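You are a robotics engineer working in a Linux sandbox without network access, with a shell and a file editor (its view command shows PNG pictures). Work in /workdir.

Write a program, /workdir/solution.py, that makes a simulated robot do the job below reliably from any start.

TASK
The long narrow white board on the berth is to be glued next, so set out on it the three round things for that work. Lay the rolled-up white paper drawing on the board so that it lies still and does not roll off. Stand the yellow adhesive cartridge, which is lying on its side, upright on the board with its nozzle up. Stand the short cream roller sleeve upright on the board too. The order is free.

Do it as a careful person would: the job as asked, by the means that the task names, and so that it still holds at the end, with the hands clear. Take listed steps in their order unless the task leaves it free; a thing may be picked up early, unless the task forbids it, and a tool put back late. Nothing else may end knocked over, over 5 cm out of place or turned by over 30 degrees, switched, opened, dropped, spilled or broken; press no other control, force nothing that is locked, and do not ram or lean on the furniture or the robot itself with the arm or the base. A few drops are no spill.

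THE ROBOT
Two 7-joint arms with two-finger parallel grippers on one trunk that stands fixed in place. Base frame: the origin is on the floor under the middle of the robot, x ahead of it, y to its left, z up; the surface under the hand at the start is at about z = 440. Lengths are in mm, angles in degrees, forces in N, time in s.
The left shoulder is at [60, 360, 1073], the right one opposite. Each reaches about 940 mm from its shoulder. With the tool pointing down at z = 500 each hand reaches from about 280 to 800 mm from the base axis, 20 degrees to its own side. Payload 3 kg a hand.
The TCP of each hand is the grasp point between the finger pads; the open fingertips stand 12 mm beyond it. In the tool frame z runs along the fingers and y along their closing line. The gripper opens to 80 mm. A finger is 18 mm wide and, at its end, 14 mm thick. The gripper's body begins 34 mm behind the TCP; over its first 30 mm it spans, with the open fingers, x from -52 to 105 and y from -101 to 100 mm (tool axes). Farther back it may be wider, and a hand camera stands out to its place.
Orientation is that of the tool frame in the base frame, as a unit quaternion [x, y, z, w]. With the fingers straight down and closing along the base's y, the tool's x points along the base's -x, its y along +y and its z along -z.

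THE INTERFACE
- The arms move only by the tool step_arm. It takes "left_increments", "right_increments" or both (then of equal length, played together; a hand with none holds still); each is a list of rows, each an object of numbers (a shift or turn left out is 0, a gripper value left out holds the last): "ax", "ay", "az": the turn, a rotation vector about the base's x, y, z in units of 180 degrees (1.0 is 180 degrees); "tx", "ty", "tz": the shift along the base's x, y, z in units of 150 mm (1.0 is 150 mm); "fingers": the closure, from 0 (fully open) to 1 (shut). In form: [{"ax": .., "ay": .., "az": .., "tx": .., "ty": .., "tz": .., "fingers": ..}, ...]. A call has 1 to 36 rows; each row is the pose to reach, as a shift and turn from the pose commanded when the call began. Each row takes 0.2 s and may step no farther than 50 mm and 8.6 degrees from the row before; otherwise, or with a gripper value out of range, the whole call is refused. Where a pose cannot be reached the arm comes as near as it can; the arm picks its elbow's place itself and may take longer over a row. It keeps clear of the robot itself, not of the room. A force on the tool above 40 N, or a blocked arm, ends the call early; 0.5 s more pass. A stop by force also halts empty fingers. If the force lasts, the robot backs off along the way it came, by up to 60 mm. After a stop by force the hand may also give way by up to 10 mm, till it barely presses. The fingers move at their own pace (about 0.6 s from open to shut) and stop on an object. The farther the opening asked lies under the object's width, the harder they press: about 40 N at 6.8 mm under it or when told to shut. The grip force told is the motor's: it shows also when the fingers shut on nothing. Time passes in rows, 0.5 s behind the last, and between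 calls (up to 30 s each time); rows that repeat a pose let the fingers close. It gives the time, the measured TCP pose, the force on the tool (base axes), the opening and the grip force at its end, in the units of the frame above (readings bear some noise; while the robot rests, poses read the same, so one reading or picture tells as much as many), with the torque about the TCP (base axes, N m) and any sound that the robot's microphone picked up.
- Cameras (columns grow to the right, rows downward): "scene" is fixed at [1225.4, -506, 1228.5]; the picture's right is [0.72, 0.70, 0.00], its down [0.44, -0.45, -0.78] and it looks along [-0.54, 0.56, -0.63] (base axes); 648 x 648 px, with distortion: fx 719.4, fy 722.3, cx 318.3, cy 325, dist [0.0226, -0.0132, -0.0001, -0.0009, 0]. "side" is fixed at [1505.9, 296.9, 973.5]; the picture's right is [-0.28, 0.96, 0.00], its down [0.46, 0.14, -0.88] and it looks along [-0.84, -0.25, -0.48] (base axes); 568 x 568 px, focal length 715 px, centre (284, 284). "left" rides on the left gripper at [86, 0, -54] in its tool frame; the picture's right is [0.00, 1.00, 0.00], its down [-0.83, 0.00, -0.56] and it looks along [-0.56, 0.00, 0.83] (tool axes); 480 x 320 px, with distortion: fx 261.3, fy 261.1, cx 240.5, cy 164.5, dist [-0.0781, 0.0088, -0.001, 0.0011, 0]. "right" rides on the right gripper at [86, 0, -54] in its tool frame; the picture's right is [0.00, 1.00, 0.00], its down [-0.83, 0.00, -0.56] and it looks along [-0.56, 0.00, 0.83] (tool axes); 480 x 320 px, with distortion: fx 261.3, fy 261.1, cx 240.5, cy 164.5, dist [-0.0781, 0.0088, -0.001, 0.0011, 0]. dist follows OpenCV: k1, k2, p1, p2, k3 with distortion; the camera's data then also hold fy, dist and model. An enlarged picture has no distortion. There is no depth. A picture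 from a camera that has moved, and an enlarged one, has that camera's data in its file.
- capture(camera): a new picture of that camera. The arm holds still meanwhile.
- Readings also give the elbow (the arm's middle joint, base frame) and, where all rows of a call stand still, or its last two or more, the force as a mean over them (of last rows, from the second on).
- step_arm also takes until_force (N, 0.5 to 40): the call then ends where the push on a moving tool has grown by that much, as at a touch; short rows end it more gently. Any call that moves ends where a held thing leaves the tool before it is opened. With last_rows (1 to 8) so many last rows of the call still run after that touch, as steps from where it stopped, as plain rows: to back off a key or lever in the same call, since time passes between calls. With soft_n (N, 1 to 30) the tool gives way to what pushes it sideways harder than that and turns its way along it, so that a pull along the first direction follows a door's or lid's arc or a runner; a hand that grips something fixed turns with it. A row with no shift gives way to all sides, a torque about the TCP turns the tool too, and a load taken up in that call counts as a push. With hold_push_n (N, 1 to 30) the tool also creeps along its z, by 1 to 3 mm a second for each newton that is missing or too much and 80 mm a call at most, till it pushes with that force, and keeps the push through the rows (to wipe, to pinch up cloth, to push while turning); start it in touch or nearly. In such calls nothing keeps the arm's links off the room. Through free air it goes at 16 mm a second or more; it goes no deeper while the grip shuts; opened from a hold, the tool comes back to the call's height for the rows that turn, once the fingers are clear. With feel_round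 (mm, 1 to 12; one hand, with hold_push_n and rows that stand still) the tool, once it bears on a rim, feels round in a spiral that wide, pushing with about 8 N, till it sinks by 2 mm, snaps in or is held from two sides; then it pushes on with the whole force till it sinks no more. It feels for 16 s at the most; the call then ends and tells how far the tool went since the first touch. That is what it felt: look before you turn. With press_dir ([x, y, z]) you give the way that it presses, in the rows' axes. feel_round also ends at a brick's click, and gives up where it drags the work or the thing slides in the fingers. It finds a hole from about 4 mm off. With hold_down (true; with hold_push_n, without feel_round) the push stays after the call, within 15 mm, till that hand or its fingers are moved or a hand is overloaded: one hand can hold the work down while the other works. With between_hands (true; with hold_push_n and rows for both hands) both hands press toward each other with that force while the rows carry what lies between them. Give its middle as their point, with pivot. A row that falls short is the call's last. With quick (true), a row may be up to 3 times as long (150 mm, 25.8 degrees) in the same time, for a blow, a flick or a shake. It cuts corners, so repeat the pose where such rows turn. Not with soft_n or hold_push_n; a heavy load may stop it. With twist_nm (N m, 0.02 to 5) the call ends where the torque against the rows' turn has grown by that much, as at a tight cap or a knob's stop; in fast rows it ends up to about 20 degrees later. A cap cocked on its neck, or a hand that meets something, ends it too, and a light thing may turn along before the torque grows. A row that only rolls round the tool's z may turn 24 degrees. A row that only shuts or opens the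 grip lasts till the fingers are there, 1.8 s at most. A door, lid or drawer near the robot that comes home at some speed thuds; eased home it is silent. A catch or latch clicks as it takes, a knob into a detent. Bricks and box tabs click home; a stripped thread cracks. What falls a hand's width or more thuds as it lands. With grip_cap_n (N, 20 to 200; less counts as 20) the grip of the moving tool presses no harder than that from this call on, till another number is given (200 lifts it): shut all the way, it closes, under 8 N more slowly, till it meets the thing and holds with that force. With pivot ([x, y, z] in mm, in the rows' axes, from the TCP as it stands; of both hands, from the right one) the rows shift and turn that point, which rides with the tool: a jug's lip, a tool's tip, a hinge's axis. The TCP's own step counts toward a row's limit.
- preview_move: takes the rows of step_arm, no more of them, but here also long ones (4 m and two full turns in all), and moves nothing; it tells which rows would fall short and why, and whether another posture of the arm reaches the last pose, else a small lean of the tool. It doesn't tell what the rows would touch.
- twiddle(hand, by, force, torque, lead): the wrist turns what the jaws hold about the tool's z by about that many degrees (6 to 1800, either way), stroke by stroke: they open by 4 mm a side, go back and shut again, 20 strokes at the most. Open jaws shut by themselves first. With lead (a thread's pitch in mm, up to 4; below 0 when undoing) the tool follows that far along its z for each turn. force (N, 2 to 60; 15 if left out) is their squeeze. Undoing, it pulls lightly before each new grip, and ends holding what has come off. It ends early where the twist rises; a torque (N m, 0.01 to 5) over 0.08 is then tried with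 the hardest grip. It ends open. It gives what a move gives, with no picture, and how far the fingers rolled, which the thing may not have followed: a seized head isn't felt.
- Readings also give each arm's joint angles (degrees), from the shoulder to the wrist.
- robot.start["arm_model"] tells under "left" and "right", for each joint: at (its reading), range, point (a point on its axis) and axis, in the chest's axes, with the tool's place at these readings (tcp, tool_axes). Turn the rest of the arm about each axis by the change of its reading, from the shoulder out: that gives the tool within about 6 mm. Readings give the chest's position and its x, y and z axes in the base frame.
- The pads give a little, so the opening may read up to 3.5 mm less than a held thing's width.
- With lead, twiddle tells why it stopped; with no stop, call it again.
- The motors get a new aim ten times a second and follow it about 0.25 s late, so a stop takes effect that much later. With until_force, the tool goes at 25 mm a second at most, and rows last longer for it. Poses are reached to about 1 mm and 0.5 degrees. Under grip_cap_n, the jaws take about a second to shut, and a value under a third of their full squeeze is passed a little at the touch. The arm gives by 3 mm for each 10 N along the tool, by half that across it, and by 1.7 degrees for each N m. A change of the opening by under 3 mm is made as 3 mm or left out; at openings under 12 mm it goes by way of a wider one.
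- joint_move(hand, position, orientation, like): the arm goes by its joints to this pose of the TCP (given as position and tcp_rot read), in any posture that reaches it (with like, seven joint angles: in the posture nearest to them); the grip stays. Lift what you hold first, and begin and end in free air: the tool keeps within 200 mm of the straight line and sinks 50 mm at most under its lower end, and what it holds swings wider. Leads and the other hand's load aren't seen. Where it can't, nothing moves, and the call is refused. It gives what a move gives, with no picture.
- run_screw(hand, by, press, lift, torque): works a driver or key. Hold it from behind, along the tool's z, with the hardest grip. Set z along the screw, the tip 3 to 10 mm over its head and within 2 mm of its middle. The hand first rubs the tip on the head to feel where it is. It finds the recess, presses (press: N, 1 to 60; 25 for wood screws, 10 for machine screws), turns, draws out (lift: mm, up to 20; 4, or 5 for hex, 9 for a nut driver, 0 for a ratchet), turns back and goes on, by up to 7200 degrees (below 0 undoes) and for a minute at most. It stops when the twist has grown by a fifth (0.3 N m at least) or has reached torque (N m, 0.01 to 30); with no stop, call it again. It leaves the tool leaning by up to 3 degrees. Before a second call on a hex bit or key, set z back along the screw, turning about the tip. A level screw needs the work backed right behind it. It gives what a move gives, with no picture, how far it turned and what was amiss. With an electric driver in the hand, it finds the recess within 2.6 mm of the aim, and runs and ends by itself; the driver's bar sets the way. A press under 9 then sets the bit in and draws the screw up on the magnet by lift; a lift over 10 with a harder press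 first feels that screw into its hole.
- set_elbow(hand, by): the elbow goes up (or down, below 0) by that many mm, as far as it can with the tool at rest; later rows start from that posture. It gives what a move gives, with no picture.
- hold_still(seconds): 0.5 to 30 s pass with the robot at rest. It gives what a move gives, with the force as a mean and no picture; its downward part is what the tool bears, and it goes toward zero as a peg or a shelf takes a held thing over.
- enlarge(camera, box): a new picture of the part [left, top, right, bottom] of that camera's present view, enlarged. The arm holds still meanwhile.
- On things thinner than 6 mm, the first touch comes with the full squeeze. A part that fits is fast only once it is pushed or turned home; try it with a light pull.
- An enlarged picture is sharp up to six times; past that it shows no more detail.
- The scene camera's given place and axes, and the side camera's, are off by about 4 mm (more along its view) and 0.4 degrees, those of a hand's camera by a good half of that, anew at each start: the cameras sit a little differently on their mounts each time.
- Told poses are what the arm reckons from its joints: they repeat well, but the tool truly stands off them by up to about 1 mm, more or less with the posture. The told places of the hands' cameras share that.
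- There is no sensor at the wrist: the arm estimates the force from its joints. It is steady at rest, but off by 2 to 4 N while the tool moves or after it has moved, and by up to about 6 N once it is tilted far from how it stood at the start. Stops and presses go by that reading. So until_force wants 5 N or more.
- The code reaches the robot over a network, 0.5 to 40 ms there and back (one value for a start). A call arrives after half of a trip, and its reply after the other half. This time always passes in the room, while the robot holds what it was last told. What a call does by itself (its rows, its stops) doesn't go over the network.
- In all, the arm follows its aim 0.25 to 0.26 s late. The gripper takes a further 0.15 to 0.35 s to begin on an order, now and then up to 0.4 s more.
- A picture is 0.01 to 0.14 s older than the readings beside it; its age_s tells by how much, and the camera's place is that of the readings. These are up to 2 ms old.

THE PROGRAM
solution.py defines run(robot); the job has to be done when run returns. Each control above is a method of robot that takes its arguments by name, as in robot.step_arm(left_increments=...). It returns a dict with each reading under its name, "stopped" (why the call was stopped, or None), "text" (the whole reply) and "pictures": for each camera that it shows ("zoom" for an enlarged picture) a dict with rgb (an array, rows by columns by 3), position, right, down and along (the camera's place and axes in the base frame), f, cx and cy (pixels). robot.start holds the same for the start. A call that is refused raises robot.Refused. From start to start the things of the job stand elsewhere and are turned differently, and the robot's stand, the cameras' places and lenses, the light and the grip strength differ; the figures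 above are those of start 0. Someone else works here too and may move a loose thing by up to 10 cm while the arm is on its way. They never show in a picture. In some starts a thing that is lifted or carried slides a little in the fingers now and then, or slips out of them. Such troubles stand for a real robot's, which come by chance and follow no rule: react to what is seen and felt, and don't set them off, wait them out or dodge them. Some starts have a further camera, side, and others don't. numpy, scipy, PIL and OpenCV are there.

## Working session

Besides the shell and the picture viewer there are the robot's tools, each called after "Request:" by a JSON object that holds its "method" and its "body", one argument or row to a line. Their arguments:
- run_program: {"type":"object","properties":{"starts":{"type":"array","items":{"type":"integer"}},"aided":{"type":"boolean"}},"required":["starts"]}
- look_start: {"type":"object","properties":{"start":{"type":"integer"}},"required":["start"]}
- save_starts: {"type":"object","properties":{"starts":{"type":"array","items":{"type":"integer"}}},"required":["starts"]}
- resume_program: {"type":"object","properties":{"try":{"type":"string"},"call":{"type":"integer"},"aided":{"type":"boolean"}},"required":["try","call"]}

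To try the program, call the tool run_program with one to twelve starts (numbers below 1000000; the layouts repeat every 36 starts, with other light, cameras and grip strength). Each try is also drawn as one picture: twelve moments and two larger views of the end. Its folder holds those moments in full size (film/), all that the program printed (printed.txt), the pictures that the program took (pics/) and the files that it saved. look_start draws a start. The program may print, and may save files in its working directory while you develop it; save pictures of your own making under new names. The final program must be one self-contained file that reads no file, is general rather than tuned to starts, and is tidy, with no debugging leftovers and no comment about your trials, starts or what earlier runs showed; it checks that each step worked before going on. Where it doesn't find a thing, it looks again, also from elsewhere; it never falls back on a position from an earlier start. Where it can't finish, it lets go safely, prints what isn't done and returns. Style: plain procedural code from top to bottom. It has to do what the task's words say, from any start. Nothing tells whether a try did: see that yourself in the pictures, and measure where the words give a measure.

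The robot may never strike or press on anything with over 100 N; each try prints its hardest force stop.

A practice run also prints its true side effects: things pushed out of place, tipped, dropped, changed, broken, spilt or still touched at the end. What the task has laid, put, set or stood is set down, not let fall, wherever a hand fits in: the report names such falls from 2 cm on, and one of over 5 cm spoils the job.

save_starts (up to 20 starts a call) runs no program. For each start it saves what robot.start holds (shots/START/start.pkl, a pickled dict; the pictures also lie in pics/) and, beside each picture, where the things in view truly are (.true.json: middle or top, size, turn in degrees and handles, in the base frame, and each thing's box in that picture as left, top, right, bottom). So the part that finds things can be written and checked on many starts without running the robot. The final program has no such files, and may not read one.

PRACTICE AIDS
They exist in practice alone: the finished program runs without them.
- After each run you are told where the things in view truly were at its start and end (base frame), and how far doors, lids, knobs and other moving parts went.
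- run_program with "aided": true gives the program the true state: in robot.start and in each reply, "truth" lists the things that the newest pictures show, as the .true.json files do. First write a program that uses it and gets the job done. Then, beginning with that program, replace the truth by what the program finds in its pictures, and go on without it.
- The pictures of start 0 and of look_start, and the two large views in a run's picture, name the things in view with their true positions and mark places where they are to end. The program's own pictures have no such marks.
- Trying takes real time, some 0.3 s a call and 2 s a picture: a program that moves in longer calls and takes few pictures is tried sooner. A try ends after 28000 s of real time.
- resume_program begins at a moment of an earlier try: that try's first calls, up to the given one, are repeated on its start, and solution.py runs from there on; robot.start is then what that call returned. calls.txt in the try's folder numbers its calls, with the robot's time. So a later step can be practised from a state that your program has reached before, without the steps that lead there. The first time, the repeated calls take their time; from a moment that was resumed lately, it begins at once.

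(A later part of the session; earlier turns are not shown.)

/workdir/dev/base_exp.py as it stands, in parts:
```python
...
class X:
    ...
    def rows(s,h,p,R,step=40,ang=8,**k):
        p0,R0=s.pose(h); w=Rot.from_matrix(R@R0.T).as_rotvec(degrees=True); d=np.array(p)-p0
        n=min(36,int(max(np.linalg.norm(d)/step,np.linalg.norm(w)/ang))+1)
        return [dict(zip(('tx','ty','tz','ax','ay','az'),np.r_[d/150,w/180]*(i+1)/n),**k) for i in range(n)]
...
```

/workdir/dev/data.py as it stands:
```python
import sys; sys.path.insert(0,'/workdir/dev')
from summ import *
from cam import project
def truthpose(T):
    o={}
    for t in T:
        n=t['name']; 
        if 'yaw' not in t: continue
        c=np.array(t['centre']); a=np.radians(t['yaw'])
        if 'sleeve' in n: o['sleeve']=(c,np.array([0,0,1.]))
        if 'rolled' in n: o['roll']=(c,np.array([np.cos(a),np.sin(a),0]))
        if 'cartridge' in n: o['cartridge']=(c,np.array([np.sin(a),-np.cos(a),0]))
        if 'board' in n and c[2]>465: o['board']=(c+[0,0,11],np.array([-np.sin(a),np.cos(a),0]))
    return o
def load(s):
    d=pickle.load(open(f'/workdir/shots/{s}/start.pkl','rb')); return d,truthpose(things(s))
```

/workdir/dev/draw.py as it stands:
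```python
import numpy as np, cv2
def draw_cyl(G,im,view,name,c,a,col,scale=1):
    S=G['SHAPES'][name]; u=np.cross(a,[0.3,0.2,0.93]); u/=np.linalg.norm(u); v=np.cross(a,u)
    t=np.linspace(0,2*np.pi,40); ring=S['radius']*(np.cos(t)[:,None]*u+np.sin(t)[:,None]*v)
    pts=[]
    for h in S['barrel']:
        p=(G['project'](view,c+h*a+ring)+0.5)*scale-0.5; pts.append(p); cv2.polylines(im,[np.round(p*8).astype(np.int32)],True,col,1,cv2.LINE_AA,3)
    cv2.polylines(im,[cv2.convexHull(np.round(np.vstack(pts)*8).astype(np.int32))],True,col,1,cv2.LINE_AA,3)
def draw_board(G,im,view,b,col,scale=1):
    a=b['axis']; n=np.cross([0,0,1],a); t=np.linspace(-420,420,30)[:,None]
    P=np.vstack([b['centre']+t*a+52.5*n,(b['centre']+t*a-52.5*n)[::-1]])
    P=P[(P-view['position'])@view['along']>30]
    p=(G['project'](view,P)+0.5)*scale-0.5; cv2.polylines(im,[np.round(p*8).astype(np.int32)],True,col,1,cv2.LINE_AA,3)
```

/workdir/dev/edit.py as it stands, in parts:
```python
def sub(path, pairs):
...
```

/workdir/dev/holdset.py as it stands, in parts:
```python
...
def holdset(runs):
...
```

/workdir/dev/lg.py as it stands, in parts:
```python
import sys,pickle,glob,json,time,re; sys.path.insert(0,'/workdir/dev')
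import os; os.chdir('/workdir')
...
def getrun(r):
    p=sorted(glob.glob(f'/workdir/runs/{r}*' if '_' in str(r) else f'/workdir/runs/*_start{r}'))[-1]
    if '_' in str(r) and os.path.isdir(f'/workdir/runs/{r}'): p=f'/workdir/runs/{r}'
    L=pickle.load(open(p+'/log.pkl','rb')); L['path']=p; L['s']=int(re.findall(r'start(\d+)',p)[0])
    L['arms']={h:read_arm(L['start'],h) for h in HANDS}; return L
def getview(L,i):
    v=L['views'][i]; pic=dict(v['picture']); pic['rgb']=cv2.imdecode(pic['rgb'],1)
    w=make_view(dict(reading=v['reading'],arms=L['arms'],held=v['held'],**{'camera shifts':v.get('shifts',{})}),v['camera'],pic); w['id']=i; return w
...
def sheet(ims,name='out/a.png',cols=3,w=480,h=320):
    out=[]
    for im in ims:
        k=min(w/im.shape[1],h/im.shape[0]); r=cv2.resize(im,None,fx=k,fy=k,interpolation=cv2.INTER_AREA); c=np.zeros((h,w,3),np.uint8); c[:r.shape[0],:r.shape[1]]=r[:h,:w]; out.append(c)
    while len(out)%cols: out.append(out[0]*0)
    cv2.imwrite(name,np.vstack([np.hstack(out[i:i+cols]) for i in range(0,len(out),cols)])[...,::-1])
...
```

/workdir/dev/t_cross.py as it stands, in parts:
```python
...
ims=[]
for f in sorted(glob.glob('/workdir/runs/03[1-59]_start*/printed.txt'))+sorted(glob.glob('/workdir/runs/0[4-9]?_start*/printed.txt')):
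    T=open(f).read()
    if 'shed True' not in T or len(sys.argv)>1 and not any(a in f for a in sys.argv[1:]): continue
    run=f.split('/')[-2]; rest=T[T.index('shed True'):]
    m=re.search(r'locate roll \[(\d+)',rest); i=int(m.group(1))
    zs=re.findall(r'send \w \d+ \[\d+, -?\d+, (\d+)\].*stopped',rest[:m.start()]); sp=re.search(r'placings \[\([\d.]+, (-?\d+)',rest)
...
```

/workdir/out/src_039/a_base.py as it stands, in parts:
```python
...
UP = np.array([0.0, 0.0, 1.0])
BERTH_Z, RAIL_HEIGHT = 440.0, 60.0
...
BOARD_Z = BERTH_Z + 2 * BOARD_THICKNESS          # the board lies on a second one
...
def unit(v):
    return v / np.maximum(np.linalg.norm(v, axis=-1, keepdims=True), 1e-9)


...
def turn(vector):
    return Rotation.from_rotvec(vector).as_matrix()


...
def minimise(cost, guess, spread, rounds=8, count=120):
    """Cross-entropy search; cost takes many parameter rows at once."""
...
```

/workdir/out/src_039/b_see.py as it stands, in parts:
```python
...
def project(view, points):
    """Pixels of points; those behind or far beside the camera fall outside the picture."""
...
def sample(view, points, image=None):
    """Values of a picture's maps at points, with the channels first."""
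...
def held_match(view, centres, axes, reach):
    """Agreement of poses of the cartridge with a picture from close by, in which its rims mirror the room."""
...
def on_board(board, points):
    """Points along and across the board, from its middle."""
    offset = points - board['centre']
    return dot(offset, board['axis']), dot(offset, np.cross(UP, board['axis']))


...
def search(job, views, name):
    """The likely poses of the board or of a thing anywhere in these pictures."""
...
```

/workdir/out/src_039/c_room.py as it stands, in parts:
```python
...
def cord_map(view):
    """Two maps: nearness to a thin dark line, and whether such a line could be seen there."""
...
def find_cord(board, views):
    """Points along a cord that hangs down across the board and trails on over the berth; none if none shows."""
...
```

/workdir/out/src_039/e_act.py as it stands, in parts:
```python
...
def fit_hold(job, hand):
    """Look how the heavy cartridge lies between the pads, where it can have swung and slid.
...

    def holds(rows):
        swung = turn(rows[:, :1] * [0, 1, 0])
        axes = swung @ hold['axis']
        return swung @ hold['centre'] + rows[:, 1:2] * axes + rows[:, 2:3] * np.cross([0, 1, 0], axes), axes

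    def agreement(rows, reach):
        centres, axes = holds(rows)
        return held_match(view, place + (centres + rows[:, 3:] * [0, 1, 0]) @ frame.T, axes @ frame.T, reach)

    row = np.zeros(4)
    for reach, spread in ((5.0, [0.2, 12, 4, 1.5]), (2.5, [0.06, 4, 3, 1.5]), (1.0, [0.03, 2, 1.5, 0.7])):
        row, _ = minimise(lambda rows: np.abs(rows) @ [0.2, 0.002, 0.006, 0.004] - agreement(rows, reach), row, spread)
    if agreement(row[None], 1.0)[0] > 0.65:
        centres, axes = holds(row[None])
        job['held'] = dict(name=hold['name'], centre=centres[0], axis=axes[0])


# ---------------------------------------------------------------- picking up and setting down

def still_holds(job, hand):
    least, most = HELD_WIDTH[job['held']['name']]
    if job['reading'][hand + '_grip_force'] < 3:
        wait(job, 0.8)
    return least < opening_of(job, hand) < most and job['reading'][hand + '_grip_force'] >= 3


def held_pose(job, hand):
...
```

View /workdir/out/a.png

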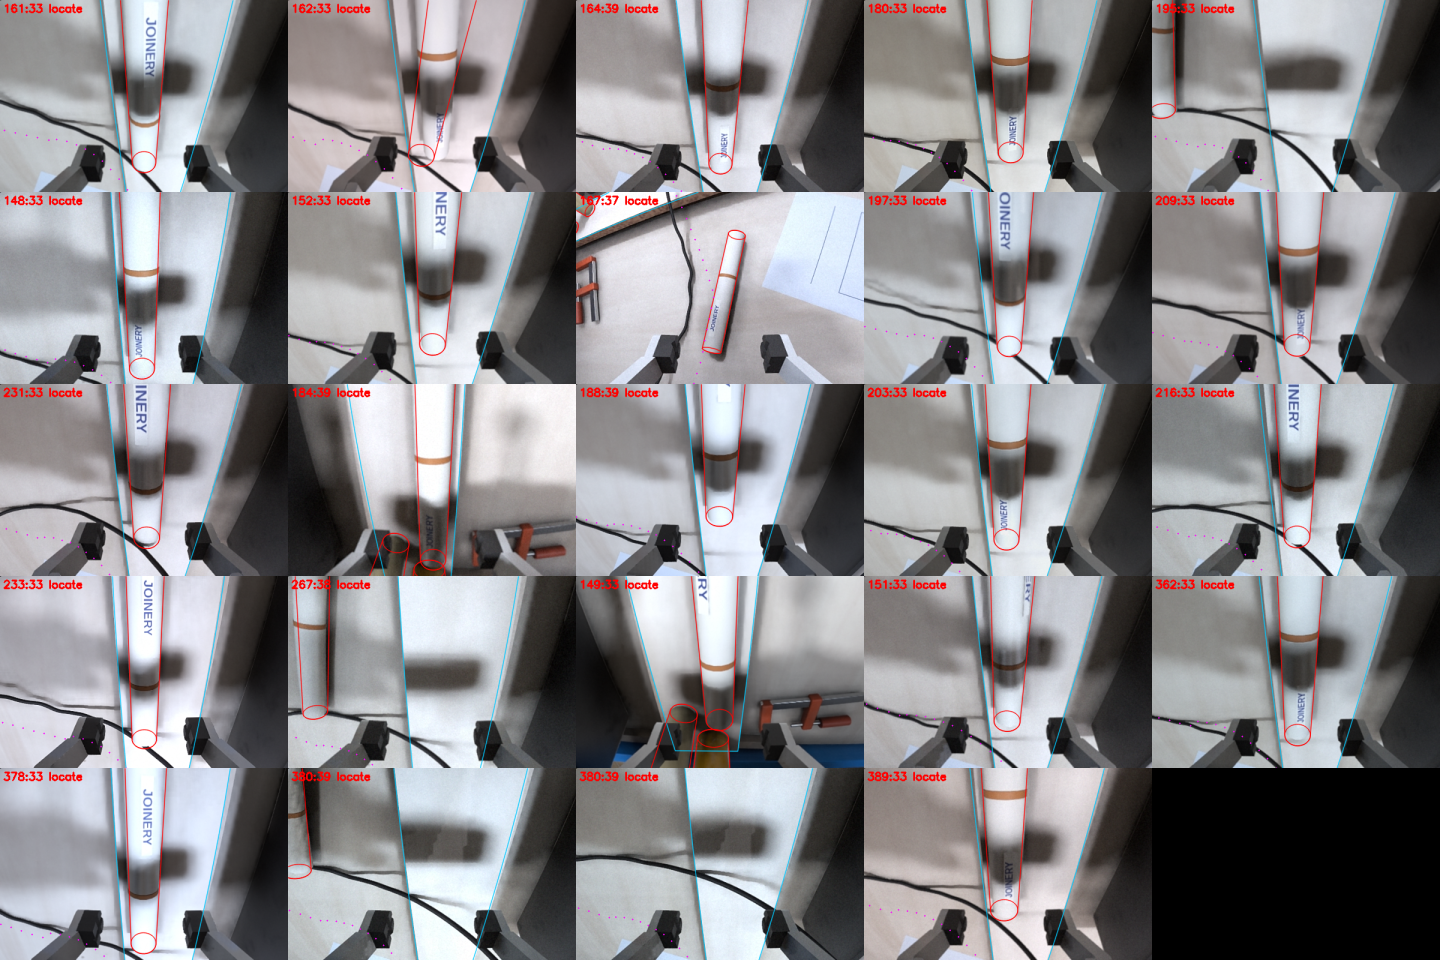

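```bash
cd /workdir && cat > dev/t_cross2.py <<'EOF'
import sys,re; sys.path.insert(0,'/workdir/dev')
from lg import *
ims=[]
for f in sorted(glob.glob('/workdir/runs/03[1-59]_start*/printed.txt'))+sorted(glob.glob('/workdir/runs/0[4-9]?_start*/printed.txt')):
    T=open(f).read()
    if 'shed True' not in T or len(sys.argv)>1 and not any(a in f for a in sys.argv[1:]): continue
    run=f.split('/')[-2]; rest=T[T.index('shed True'):]
    m=re.search(r'locate roll \[(\d+)',rest); i=int(m.group(1))
    L=getrun(run); e=[e for e in L['events'] if i in e['views']][0]; V=[getview(L,j) for j in e['views']]; b=e['board']
    maps=[cord_map(v)[0] for v in V]
    ac=np.cross(UP,b['axis']); t=np.linspace(-70,200,28)
    def pts(rows):
        al=rows[:,:1]+rows[:,1:2]*t; z=rows[:,2:3]+rows[:,3:4]*t+rows[:,4:5]*t*t/1000
        return b['centre']+al[...,None]*b['axis']+t[:,None]*ac+z[...,None]*UP
    def cost(rows):
        P=pts(rows); near,seen=np.stack([sample(v,P,im) for v,im in zip(V,maps)],axis=1)
        return -((near*seen).sum(0)/(seen.sum(0)+1)).mean(1)
    best=min((minimise(cost,[a0,0.4,50,0.9,1.5],[30,0.3,25,0.3,1],rounds=12,count=300) for a0 in(-150,-100,-50)),key=lambda x:x[1]); r=best[0]
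    print(run,'v%.2f'%-best[1],' '.join('lane %d: along %4.0f h %3.0f |'%(-x,r[0]+r[1]*x,r[2]+r[3]*x+r[4]*x*x/1000) for x in(-52,-23,0,27)),len(V))
    im=V[0]['rgb'].copy()
    for p in project(V[0],pts(r[None])[0]): cv2.circle(im,(int(p[0]),int(p[1])),2,(255,0,255),-1)
    ims.append(im)
sheet(ims,cols=5,w=288,h=192)
EOF
python3 dev/t_cross2.py
```

```text
031_start161 v0.53 lane 52: along  -73 h  -6 | lane 23: along  -72 h  32 | lane 0: along  -71 h  67 | lane -27: along  -70 h 114 | 4
031_start162 v0.56 lane 52: along  -41 h -14 | lane 23: along  -42 h  14 | lane 0: along  -43 h  40 | lane -27: along  -44 h  78 | 4
031_start164 v0.55 lane 52: along  -39 h   8 | lane 23: along  -41 h  35 | lane 0: along  -42 h  63 | lane -27: along  -43 h 103 | 4
031_start180 v0.52 lane 52: along  -37 h  37 | lane 23: along  -40 h  79 | lane 0: along  -42 h 115 | lane -27: along  -45 h 161 | 4
031_start195 v0.58 lane 52: along -121 h -13 | lane 23: along -115 h  10 | lane 0: along -110 h  37 | lane -27: along -105 h  78 | 4
032_start148 v0.58 lane 52: along  -50 h  15 | lane 23: along  -51 h  44 | lane 0: along  -52 h  74 | lane -27: along  -53 h 116 | 4
032_start152 v0.38 lane 52: along  -39 h  22 | lane 23: along  -41 h  72 | lane 0: along  -42 h 112 | lane -27: along  -44 h 160 | 4
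032_start167 v0.55 lane 52: along  -75 h  44 | lane 23: along  -74 h  77 | lane 0: along  -74 h 110 | lane -27: along  -73 h 158 | 4
032_start197 v0.37 lane 52: along -105 h   1 | lane 23: along  -98 h  16 | lane 0: along  -93 h  35 | lane -27: along  -86 h  65 | 4
032_start209 v0.51 lane 52: along  -80 h -19 | lane 23: along  -79 h   8 | lane 0: along  -78 h  36 | lane -27: along  -77 h  78 | 4
032_start231 v0.58 lane 52: along -124 h  14 | lane 23: along -118 h  41 | lane 0: along -113 h  70 | lane -27: along -108 h 112 | 4
033_start184 v0.46 lane 52: along  -43 h  29 | lane 23: along  -46 h  59 | lane 0: along  -49 h  89 | lane -27: along  -51 h 132 | 4
033_start188 v0.38 lane 52: along  -25 h  47 | lane 23: along  -21 h  37 | lane 0: along  -18 h  29 | lane -27: along  -14 h  22 | 4
033_start203 v0.59 lane 52: along  -50 h  37 | lane 23: along  -52 h  69 | lane 0: along  -53 h 103 | lane -27: along  -55 h 151 | 4
033_start216 v0.45 lane 52: along -118 h   6 | lane 23: along -111 h  25 | lane 0: along -106 h  50 | lane -27: along -100 h  88 | 4
033_start233 v0.49 lane 52: along -122 h   2 | lane 23: along -117 h  18 | lane 0: along -114 h  40 | lane -27: along -109 h  76 | 4
033_start267 v0.36 lane 52: along  -94 h   8 | lane 23: along -106 h   9 | lane 0: along -116 h   9 | lane -27: along -127 h   6 | 4
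034_start149 v0.55 lane 52: along  -53 h  33 | lane 23: along  -55 h  77 | lane 0: along  -57 h 116 | lane -27: along  -60 h 166 | 4
034_start151 v0.47 lane 52: along   29 h -15 | lane 23: along   -7 h  28 | lane 0: along  -36 h  66 | lane -27: along  -70 h 116 | 4
035_start362 v0.39 lane 52: along -138 h  62 | lane 23: along -119 h  98 | lane 0: along -105 h 128 | lane -27: along  -88 h 164 | 4
035_start378 v0.43 lane 52: along  -70 h  -2 | lane 23: along  -70 h  23 | lane 0: along  -70 h  48 | lane -27: along  -71 h  84 | 4
035_start380 v0.57 lane 52: along -141 h  -1 | lane 23: along -135 h  14 | lane 0: along -129 h  32 | lane -27: along -123 h  61 | 4
039_start380 v0.62 lane 52: along -176 h   4 | lane 23: along -167 h  12 | lane 0: along -161 h  24 | lane -27: along -153 h  45 | 4
039_start389 v0.49 lane 52: along  -96 h   7 | lane 23: along -104 h  25 | lane 0: along -110 h  41 | lane -27: along -117 h  61 | 4
```

```bash
cd /workdir && cat > dev/t_cross3.py <<'EOF'
import sys,re; sys.path.insert(0,'/workdir/dev')
from lg import *
ims=[]
def top(L,V,e):
    b=e['board']; xs,ys=np.meshgrid(np.arange(150,950,2.0),np.arange(250,-550,-2.0)); P=np.stack([xs,ys,0*xs+BERTH_Z+3],-1)
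    v=[v for v in V if v['camera']=='scene'][0]; u=project(v,P); im=cv2.remap(v['rgb'],u,None,cv2.INTER_LINEAR)
    px=lambda p:(int((p[0]-150)/2),int((250-p[1])/2))
    for p in e['cord'][::4]:
        if p[2]<BERTH_Z+50: cv2.circle(im,px(p),1,(255,0,255),-1)
    ac=np.cross(UP,b['axis'])
    cv2.polylines(im,[np.array([px(b['centre']+a*b['axis']+c*ac) for a,c in((-420,52),(-420,-52),(-111,-52),(-111,52))])],True,(0,200,255),1)
    return im
for f in sorted(glob.glob('/workdir/runs/03[3-59]_start*/printed.txt'))+sorted(glob.glob('/workdir/runs/0[4-9]?_start*/printed.txt')):
    T=open(f).read()
    if 'shed True' not in T or len(sys.argv)>1 and not any(a in f for a in sys.argv[1:]): continue
    run=f.split('/')[-2]; rest=T[T.index('shed True'):]
    ids=[int(x) for x in re.findall(r'locate roll \[(\d+),',rest)]
    L=getrun(run); e0=[e for e in L['events'] if e['kind']=='stock'][-1]
    for k,e in enumerate([e0]+[[e for e in L['events'] if i in e['views']][0] for i in (ids[0],ids[-1])]):
        im=top(L,[getview(L,j) for j in e['views']],e); cv2.putText(im,run[9:]+' '+'abc'[k],(5,25),0,0.8,(255,0,0),2); ims.append(im)
sheet(ims,cols=6,w=266,h=266)
EOF
python3 dev/t_cross3.py 033_ 035_ 039_start389
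```

```text
(no output)
```

View /workdir/out/a.png

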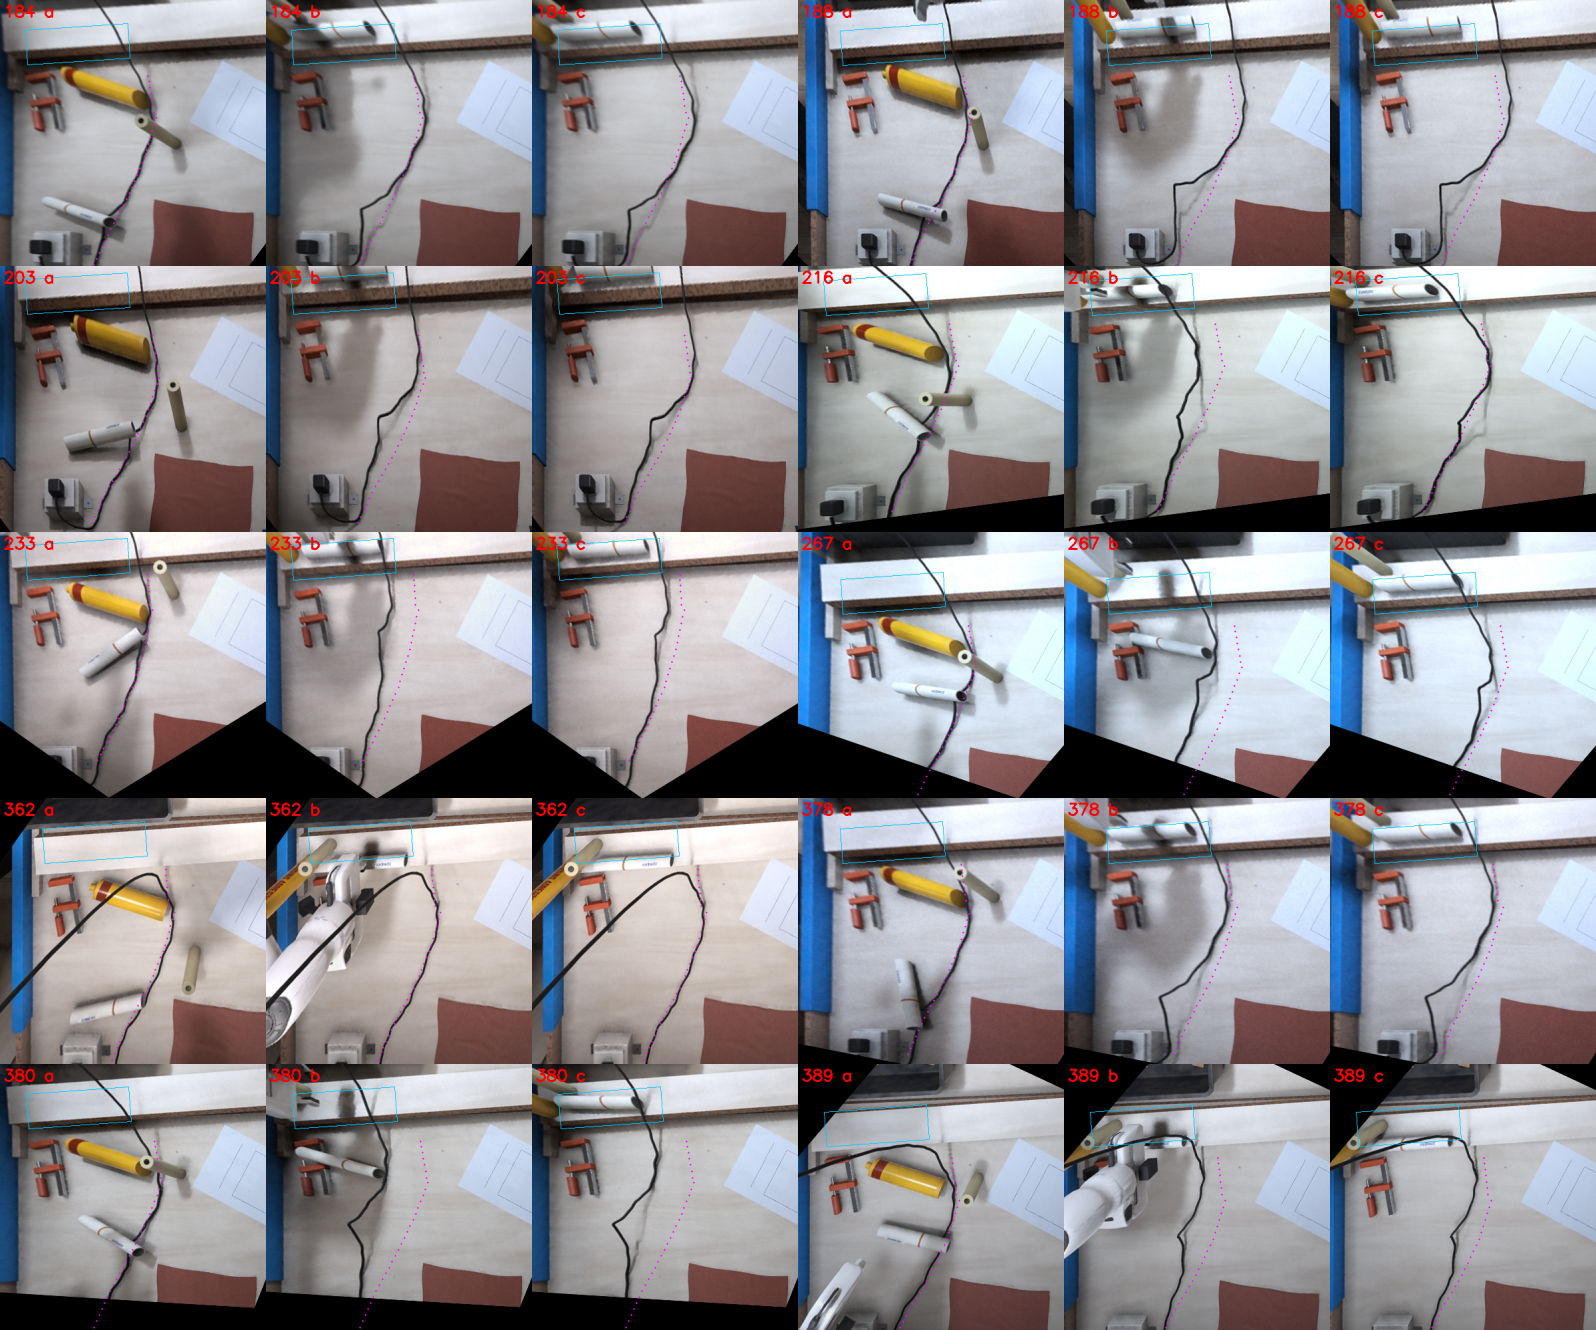

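```bash
cd /workdir && cat > dev/t_cross4.py <<'EOF'
import sys,re; sys.path.insert(0,'/workdir/dev')
from lg import *
ims=[]
for f in sorted(glob.glob('/workdir/runs/03[1-59]_start*/printed.txt'))+sorted(glob.glob('/workdir/runs/0[4-9]?_start*/printed.txt')):
    T=open(f).read()
    if 'shed True' not in T or len(sys.argv)>1 and not any(a in f for a in sys.argv[1:]): continue
    run=f.split('/')[-2]; rest=T[T.index('shed True'):]
    m=re.search(r'locate roll \[(\d+)',rest); i=int(m.group(1))
    L=getrun(run); e=[e for e in L['events'] if i in e['views']][0]; V=[getview(L,j) for j in e['views']]; b=e['board']
    print(run,end=' ')
    for cams in (('right','left','scene','side'),('left','scene','side'),('left','scene'),('scene',)):
        t0=time.time(); c=find_cord(b,[v for v in V if v['camera'] in cams])
        if len(c):
            al,ac=on_board(b,c); k=np.argmin(np.abs(ac+23)); print('| %4.0f h %4.0f'%(al[k],c[k,2]-BOARD_Z),end=' ')
        else: print('|     none   ',end=' ')
    print('%.1fs'%(time.time()-t0))
EOF
python3 dev/t_cross4.py
```

```text
031_start161 |  -82 h   27 |  -86 h   19 |  -82 h   22 | -294 h  -41 0.4s
031_start162 |  -41 h    7 |  -41 h    2 | -168 h   22 |  312 h  219 0.4s
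031_start164 |  -43 h   35 |  -47 h   25 |  -42 h   30 |  -20 h   65 0.3s
031_start180 |  -42 h   72 |  -40 h   80 |  -41 h   55 |  -30 h  256 0.3s
031_start195 | -106 h   10 | -110 h    5 | -414 h  -39 | -275 h   83 0.4s
032_start148 |  -48 h   52 |  -48 h   48 |  -56 h   40 |   38 h  159 0.4s
032_start152 |  -42 h   77 |  -43 h   76 | -359 h  271 | -358 h  -19 0.4s
032_start167 |  -77 h   86 |  -77 h   83 |  -70 h   73 |  -48 h   90 0.3s
032_start197 |  -90 h    6 | -102 h   31 |  -95 h  -10 |  -95 h  -10 0.3s
032_start209 |  -87 h   11 |  -89 h    9 | -326 h  -15 |   54 h  140 0.3s
032_start231 | -115 h   39 | -118 h   40 | -205 h    2 | -183 h  -21 0.3s
033_start184 |  -46 h   66 |  -46 h   66 |  -46 h   65 | -185 h  -37 0.3s
033_start188 |  -34 h   74 |  -36 h   53 |  -35 h   40 |  -43 h  -40 0.3s
033_start203 |  -56 h   76 | -335 h  -41 |  -52 h   60 |  -67 h  -40 0.3s
033_start216 | -113 h   29 | -113 h   26 | -368 h  240 |     none    0.2s
033_start233 | -115 h   16 | -124 h    7 | -120 h    6 | -303 h  -41 0.2s
033_start267 |  -84 h   47 |  -78 h   62 | -334 h  130 |     none    0.2s
034_start149 |  -57 h   73 |  -57 h   73 |  -55 h   68 | -106 h  -34 0.2s
034_start151 |  521 h  -41 | -180 h  -10 | -169 h  -16 |   44 h  123 0.4s
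035_start362 | -360 h  256 | -360 h  256 | -361 h  248 |  -41 h   89 0.3s
035_start378 |  -72 h   33 |  -77 h   -1 | -199 h   18 | -295 h  -41 0.4s
035_start380 | -126 h   14 | -127 h   16 | -148 h   -9 | -153 h   -2 0.4s
039_start380 | -155 h    4 | -158 h    5 | -144 h  -26 |     none    0.4s
039_start389 |  -90 h   32 |  -86 h   40 | -169 h   -4 |  -40 h   95 0.3s
```

```bash
cd /workdir && cat dev/mockall.sh; cat dev/mock.py | head -120; cat build.sh
```

```text
#!/bin/bash
cd /workdir; m=$1; shift
a=(); b=(); i=0; for s in "$@"; do if ((i++%2)); then b+=($s); else a+=($s); fi; done
python3 dev/mock.py $m ${a[@]} > out/m1.txt 2>&1 & python3 dev/mock.py $m ${b[@]} > out/m2.txt 2>&1; wait; cat out/m1.txt out/m2.txt | sort -n
"""Kinematic mock: real survey (room maps), true things of any layout, no pictures."""
import sys; sys.path.insert(0,'/workdir/dev')
import os; os.environ['OPENBLAS_NUM_THREADS']='1'
import lg
from lg import *
G=vars(lg)
SURVEYS={(650,186):['009_start0','009_start17'],(700,136):['009_start7','009_start43','009_start11','009_start9'],(399,591):['009_start13'],(700,186):['009_start14'],(650,136):['009_start32','009_start34']}
class Robot:
    Refused=KeyboardInterrupt
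    def __init__(s,job,boxes): s.job=job; s.gaps={}; s.boxes=boxes; s.rows=0; s.thing=None; s.margin=99; s.start=dict(pictures={}); s.short=0
    def hold_still(s,**k): return s.job['reading']
    def joint_move(s,hand,position,orientation,like):
        r=dict(s.job['reading']); q,_=settle(s.job['arms'][hand],np.radians([like]),np.array([position]),Rotation.from_quat([orientation]).as_matrix()); r[hand+'_joint angles']=np.degrees(q[0]).tolist(); return r
    def step_arm(s,**k):
        job=s.job; hand='left' if 'left_increments' in k else 'right'; arm=job['arms'][hand]; r=dict(job['reading']); r['stopped']=None
        p0,F0=pose_of(job,hand); q=joints_of(job,hand)[None]
        for row in k[hand+'_increments']:
            p=p0+150*np.array([row[c] for c in('tx','ty','tz')]); F=turn(np.pi*np.array([row[c] for c in('ax','ay','az')]))@F0
            for _ in range(5): q,e=joint_step(arm,q,p,F); q=np.clip(q,*arm['range'].T)
            s.short=max(s.short,e[0]); s.margin=min(s.margin,np.degrees(np.minimum(q-arm['range'][:,0],arm['range'][:,1]-q).min()))
            tp,tF,_,_=forward(arm,q); s.rows+=1
            if 'fingers' in row: r[hand+'_gripper_width']=max(80*(1-row['fingers']),2*SHAPES[s.thing]['radius']-2 if s.thing else 0)
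            r[hand+'_position']=tp[0].tolist(); r[hand+'_tcp_rot']=Rotation.from_matrix(tF[0]).as_quat().tolist(); r[hand+'_joint angles']=np.degrees(q[0]).tolist()
            j=dict(job,reading=r); c,R=whole_arm_balls(j,hand)
            if job['held']:
                hc,ha=held_pose(j,hand); tc,tR=thing_balls(job['held']['name'],hc,ha)
                if (ground_gap(job['board'],tc)-tR).min()>20 or on_board(job['board'],hc)[1]>-40: c,R=np.vstack([c,tc]),np.r_[R,tR]
            g=dict(cord=(np.linalg.norm(c[:,None]-job['cord'],axis=2).min(1)-R-3).min())
            for n,t in job['things'].items():
                if n!=s.thing: g['things']=min(g.get('things',999),(thing_gap(t,c)-R).min())
            al,ac=on_board(s.tb,c)
            for n,(a0,a1,c0,c1,z) in s.boxes.items(): g[n]=(box_gap(np.abs(al-(a0+a1)/2)-(a1-a0)/2,np.abs(ac-(c0+c1)/2)-(c1-c0)/2,c[:,2]-z)-R).min()
            for n,v in g.items():
                if v<s.gaps.get(n,(999,))[0]: s.gaps[n]=(v,(s.thing or 'P')[0]+('+' if job['held'] else '-')+(f'{np.round(tp[0]).astype(int).tolist()}' if v<3 else ''))
            if k.get('until_force')==5 and job['held'] and hc[2]<=goal_centres(job,s.thing,0.)[2]+0.5: r['stopped']='touch'; break
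        return r
def trial(s,verbose=False,mod=None):
    real=sorted(glob.glob(f'/workdir/runs/02[25]_start{s}')+glob.glob(f'/workdir/runs/03[1-9]_start{s}')) if s>107 and s<1000 else []
    T=load({20:56,24:60,29:1001}.get(s%36,s%36) if real else s)[1]; bc=tuple(np.round(T['board'][0][:2]).astype(int)); key=bc if bc in SURVEYS or real else (bc[0],136)
    own=[real[0].split('/')[-1]] if real else [n for n in SURVEYS[key] if n.endswith(f'start{s}')]
    L=getrun(own[0] if own else SURVEYS[key][s%len(SURVEYS[key])]); e=[e for e in L['events'] if e['kind']=='stock'][-1]
    job=getjob(L,e); job['reading']=L.get('end') or L['views'][e['views'][-1]]['reading']; job.update({'failed grasps':[],'camera shifts':{}}); job['reading']=dict(job['reading'],left_grip_force=9,right_grip_force=9)
    b=job['board']=dict(job['board']); b['axis']=b['axis']*np.sign(b['axis']@b['centre'])
    d=np.r_[np.array(bc)-key,0]; oc=G.setdefault('_oc',G['cord_crossing'])
    G['cord_crossing']=lambda job,c,a:oc(job,T['roll'][0]-d,T['roll'][1])
    map_room(job,[getview(L,i) for i in e['views']]); G['cord_crossing']=oc
    b['centre']=b['centre']+d; job['cord']=job['cord']+d
    for g in('cord grid','clutter grid'): job[g]=np.roll(job[g],int(d[1]/10),axis=1)
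    def tp(k): c,a=T[k]; return resting_pose(job,k,k=='sleeve',np.r_[c[:2],np.arctan2(a[1],a[0]),0.])
    job['things']={k:tp(k) for k in SHAPES}
    if mod: mod(job)
    R=job['robot']=Robot(job,dict(crate=(-385,-15,122,400,565),rail=(-515,-485,-540,500,500),clamp=(-420,-310,-250,-90,460),socket=(-395,-295,-665,-565,462),plug=(-364,-324,-635,-591,503))); R.tb=dict(centre=T['board'][0],axis=T['board'][1])
    G['take_views']=lambda *a,**k:[]; G['locate']=lambda job,name,views:job['things'].get(name); G['fit_hold']=lambda *a:1; G['locate_board']=lambda *a:False
    out=[]; t0=time.time()
    def spy(n,f):
        o=G.setdefault('_o_'+n,G[n])
        def g(*a,**k): r=o(*a,**k); f(r,*a); return r
        G[n]=g
    rd=lambda v:np.round(v,1).tolist()
    spy('plan_route',lambda r,job,goal:out.append(f'r{r[2]:.1f}'))
    spy('choose_grasps',lambda r,job,name:out.append(f"| {name[0].upper()} {r[0]['hand'][0]}{r[0]['cost']:.1f}"+(f" h{rd(r[0]['hold']['centre'])} z{rd(r[0]['frame'][:,2])} x{rd(r[0]['frame'][:,0])}" if verbose else '') if r else f'| {name} none'))
    spy('choose_placings',lambda r,job,hand:out.append(f"@{on_board(job['board'],r[0]['centre'])[0]:.0f} {r[0]['cost']:.1f}"+(f" z{rd(r[0]['frame'][:,2])} x{rd(r[0]['frame'][:,0])}" if verbose else '') if r else '@none'))
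    spy('shed_cord',lambda r,*a:out.append(f"shed{r}z{rd(pose_of(job,a[1])[1][:,2])}"))
    def nd(r,job,name):
        out.append('NUDGE'); p=job['things'][name]; w=unit(np.cross(UP,p['axis'])); w*=np.sign(w@b['axis']); job['things'][name]=resting_pose(job,name,False,p['row']+np.r_[85*w[:2],0,0])
    spy('nudge',nd)
    for name in job['things']: weigh_up(job,name)
    for name in sorted(SHAPES,key=lambda name:name=='roll' and job['caught']):
        for _ in range(3):
            if name in job['things'] and not is_set_out(job,name):
                R.thing=name; G['set_out'](job,name,_+1)
                if verbose=='j': out.append(str([np.round(np.degrees(joints_of(job,h))).astype(int).tolist() for h in HANDS]))
    R.thing=None
    for h in HANDS: park(job,h)
    if job.get('cord moved'): out.append('| PUSH'); R.thing=None; g0=dict(R.gaps); push_cord_back(job); R.gaps.update({k:v for k,v in g0.items() if k=='cord'})
    print(f'{s:2d}',''.join('Y' if is_set_out(job,k) else 'n' for k in SHAPES),*out,'||',*[f'{k[:4]}{v[0]:.0f}{v[1]}' for k,v in R.gaps.items() if v[0]<25],f'mg{R.margin:.0f} sh{R.short:.0f} rows{R.rows} {time.time()-t0:.0f}s',flush=True)
    return job
if __name__=='__main__':
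    for s in sys.argv[2:]: trial(int(s),dict(v=True,q=False,j='j')[sys.argv[1]])
#!/bin/sh
cd /workdir
cat src/a_base.py src/b_see.py src/c_room.py src/d_plan.py src/e_act.py > out/final.py
if [ "$1" = final ]; then cp out/final.py solution.py; else cat out/final.py dev/hook.py > solution.py; fi
python3 -m py_compile solution.py && wc -l out/final.py
```

```bash
cd /workdir && python3 - <<'EOF'
import sys; sys.path.insert(0,'dev')
from edit import sub
sub('src/e_act.py',[(('    def holds(rows):','# ---------------------------------------------------------------- picking up and setting down'),
'''    def holds(rows):
        """A row holds a swing, a slide along and one across; a shift and a lean toward one pad only serve the fit."""
        swung = turn(rows[:, :1] * [0, 1, 0])
        axes = swung @ hold['axis']
        return swung @ hold['centre'] + rows[:, 1:2] * axes + rows[:, 2:3] * np.cross([0, 1, 0], axes), axes

    def agreement(rows, reach):
        centres, axes = holds(rows)
        centres, axes = centres + rows[:, 3:4] * [0, 1, 0], unit(axes + rows[:, 4:] * [0, 1, 0])
        return held_match(view, place + centres @ frame.T, axes @ frame.T, reach)

    fits = []
    for swing in (0.0, 0.25, -0.25):
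        row = np.array([swing, 0, 0, 0, 0])
        for reach, spread in ((5.0, [0.2, 12, 4, 1.5, 0.05]), (2.5, [0.06, 4, 3, 1.5, 0.03]),
                              (1.0, [0.03, 2, 1.5, 0.7, 0.012])):
            row, value = minimise(lambda rows: np.abs(rows) @ [0.2, 0.002, 0.006, 0.004, 0.3] - agreement(rows, reach),
                                  row, spread)
        fits.append((row, value))
    row, value = min(fits, key=lambda fit: fit[1])
    if value < -0.35:
        centres, axes = holds(row[None])
        job['held'] = dict(name=hold['name'], centre=centres[0], axis=axes[0])


''')])
EOF
cat dev/edit.py; sed -n '/^def fit_hold/,/^def still_holds/p' src/e_act.py
cat > dev/t_hold4.py <<'EOF'
import sys; sys.path.insert(0,'/workdir/dev')
import lg
from lg import *
from holdset import holdset
G=vars(lg); om=G['minimise']; vals=[]
def mm(*a,**k): r=om(*a,**k); vals.append(r[1]); return r
G['minimise']=mm
for r,L,e,i,n in holdset(sys.argv[1:]):
    v=getview(L,i); G['take_views']=lambda *a,**k:[v]
    if n==0: job=dict(held=L['views'][i]['held']); print(); print(r[4:].ljust(9),np.round(job['held']['centre']),end=' ')
    job['reading']=L['views'][i]['reading']; vals.clear(); fit_hold(job,e['hand']); c,a=job['held']['centre'],job['held']['axis']
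    print('| v%.2f [%3.0f %3.0f] %3.0f'%(min(vals[2::3]),c[0],c[2],np.degrees(np.arctan2(a[0],a[2]))),end=' ')
EOF
python3 dev/t_hold4.py 039_start387 039_start395 035_start381 031_start162 032_start153 033_start267 033_start184 032_start152 009_start0 011_start0 011_start13 011_start17 016_start40 016_start45 016_start53 016_start54 017_start87 017_start92 021_start80 022_start108 022_start112 022_start116 022_start121 022_start123 022_start131
```

```text
def sub(path, pairs):
    s=open(path).read()
    for a,b in pairs:
        if isinstance(a,tuple):
            i=s.index(a[0]); j=s.index(a[1],i) if a[1] else len(s); s=s[:i]+b+s[j:]
        else:
            assert a in s,(path,a); s=s.replace(a,b)
    open(path,'w').write(s)
def fit_hold(job, hand):
    """Look how the heavy cartridge lies between the pads, where it can have swung and slid.

    The light things need no look: they right themselves when they are set down.
    """
    if job['held']['name'] != 'cartridge':
        return
    hold, (place, frame), (view,) = job['held'], pose_of(job, hand), take_views(job, hand, fixed=False)

    def holds(rows):
        """A row holds a swing, a slide along and one across; a shift and a lean toward one pad only serve the fit."""
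        swung = turn(rows[:, :1] * [0, 1, 0])
        axes = swung @ hold['axis']
        return swung @ hold['centre'] + rows[:, 1:2] * axes + rows[:, 2:3] * np.cross([0, 1, 0], axes), axes

    def agreement(rows, reach):
        centres, axes = holds(rows)
        centres, axes = centres + rows[:, 3:4] * [0, 1, 0], unit(axes + rows[:, 4:] * [0, 1, 0])
        return held_match(view, place + centres @ frame.T, axes @ frame.T, reach)

    fits = []
    for swing in (0.0, 0.25, -0.25):
        row = np.array([swing, 0, 0, 0, 0])
        for reach, spread in ((5.0, [0.2, 12, 4, 1.5, 0.05]), (2.5, [0.06, 4, 3, 1.5, 0.03]),
                              (1.0, [0.03, 2, 1.5, 0.7, 0.012])):
            row, value = minimise(lambda rows: np.abs(rows) @ [0.2, 0.002, 0.006, 0.004, 0.3] - agreement(rows, reach),
                                  row, spread)
        fits.append((row, value))
    row, value = min(fits, key=lambda fit: fit[1])
    if value < -0.35:
        centres, axes = holds(row[None])
        job['held'] = dict(name=hold['name'], centre=centres[0], axis=axes[0])


# ---------------------------------------------------------------- picking up and setting down

def still_holds(job, hand):

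start387  [-15.   0.   2.] | v-0.57 [-16   3]  96 | v-0.43 [-17   4] 102 | v-0.46 [-17   2] 101 
start395  [-15.   0.   2.] | v-0.76 [-15   5]  91 | v-0.79 [-15   3]  90 | v-0.82 [-15   2]  90 
start381  [-15.   0.   2.] | v-0.72 [-13   2]  91 | v-0.66 [-15   1]  93 | v-0.65 [-15   1]  93 
start162  [-15.   0.   2.] | v-0.74 [-18   2]  85 | v-0.65 [-25   2]  85 | v-0.69 [-27   6]  87 
start153  [-5.  0.  2.] | v-0.82 [ -2  -0]  91 | v-0.63 [ -6   1]  97 | v-0.68 [ -6   1]  97 
start267  [-15.   0.   2.] | v-0.63 [-13   3]  94 | v-0.63 [-13   2]  95 | v-0.64 [-13   2]  95 
start184  [-25.   0.   2.] | v-0.63 [-23   3]  93 | v-0.71 [-22   1]  93 | v-0.67 [-23   1]  93 
start152  [-15.   0.   2.] | v-0.62 [-16   2]  90 | v-0.70 [-15   1]  91 | v-0.74 [-14   1]  91 
start0    [-10.   0.   2.] | v-0.77 [ -6   1]  91 | v-0.84 [ -6   0]  91 | v-0.86 [ -6  -0]  90 
start13   [-10.   0.   2.] | v-0.83 [ -6  -1]  91 | v-0.88 [ -6  -1]  91 | v-0.87 [ -6  -2]  90 
start17   [-10.   0.   2.] | v-0.81 [ -4  -1]  92 | v-0.89 [ -4  -2]  92 | v-0.87 [ -4  -1]  92 
start40   [-5.  0.  2.] | v-0.82 [ -3   3]  88 | v-0.87 [ -3   3]  89 | v-0.88 [ -3   3]  89 
start45   [-5.  0.  2.] | v-0.81 [ -4   2]  90 | v-0.85 [ -3   1]  91 | v-0.86 [ -3   0]  91 
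start53   [10.  0.  2.] | v-0.86 [ 13   0]  91 | v-0.87 [ 14  -1]  91 | v-0.88 [ 14  -1]  91 
start54   [3. 0. 2.] | v-0.79 [  7  -2]  91 | v-0.86 [  5  -3]  91 | v-0.87 [  6  -3]  91 
start87   [3. 0. 2.] | v-0.84 [  6   1]  91 | v-0.86 [  6   1]  91 | v-0.86 [  5   0]  90 
start92   [10.  0.  2.] | v-0.82 [ 13   2]  91 | v-0.88 [ 12   2]  91 | v-0.88 [ 12   2]  91 
start80   [3. 0. 2.] | v-0.81 [  6   1]  90 | v-0.86 [  6  -0]  91 | v-0.86 [  5  -0]  90 
start108  [3. 0. 2.] | v-0.82 [  3   2]  90 | v-0.85 [  3   3]  89 | v-0.87 [  3   3]  89 
start112  [10.  0.  2.] | v-0.83 [ 10   1]  91 | v-0.86 [  5   1]  88 | v-0.89 [  4   1]  88 
start116  [3. 0. 2.] | v-0.81 [  2   5]  89 | v-0.88 [  3   4]  90 | v-0.87 [ -2   4]  90 
start121  [10.  0.  2.] | v-0.83 [ 10   2]  91 | v-0.86 [  8   2]  89 | v-0.87 [  7   3]  89 
start123  [3. 0. 2.] | v-0.82 [  5   0]  92 | v-0.85 [  5   0]  91 | v-0.87 [  4  -0]  91 
start131  [-5.  0.  2.] | v-0.84 [ -4   3]  89 | v-0.87 [ -5   3]  89 | v-0.86 [ -5   3]  89 
```

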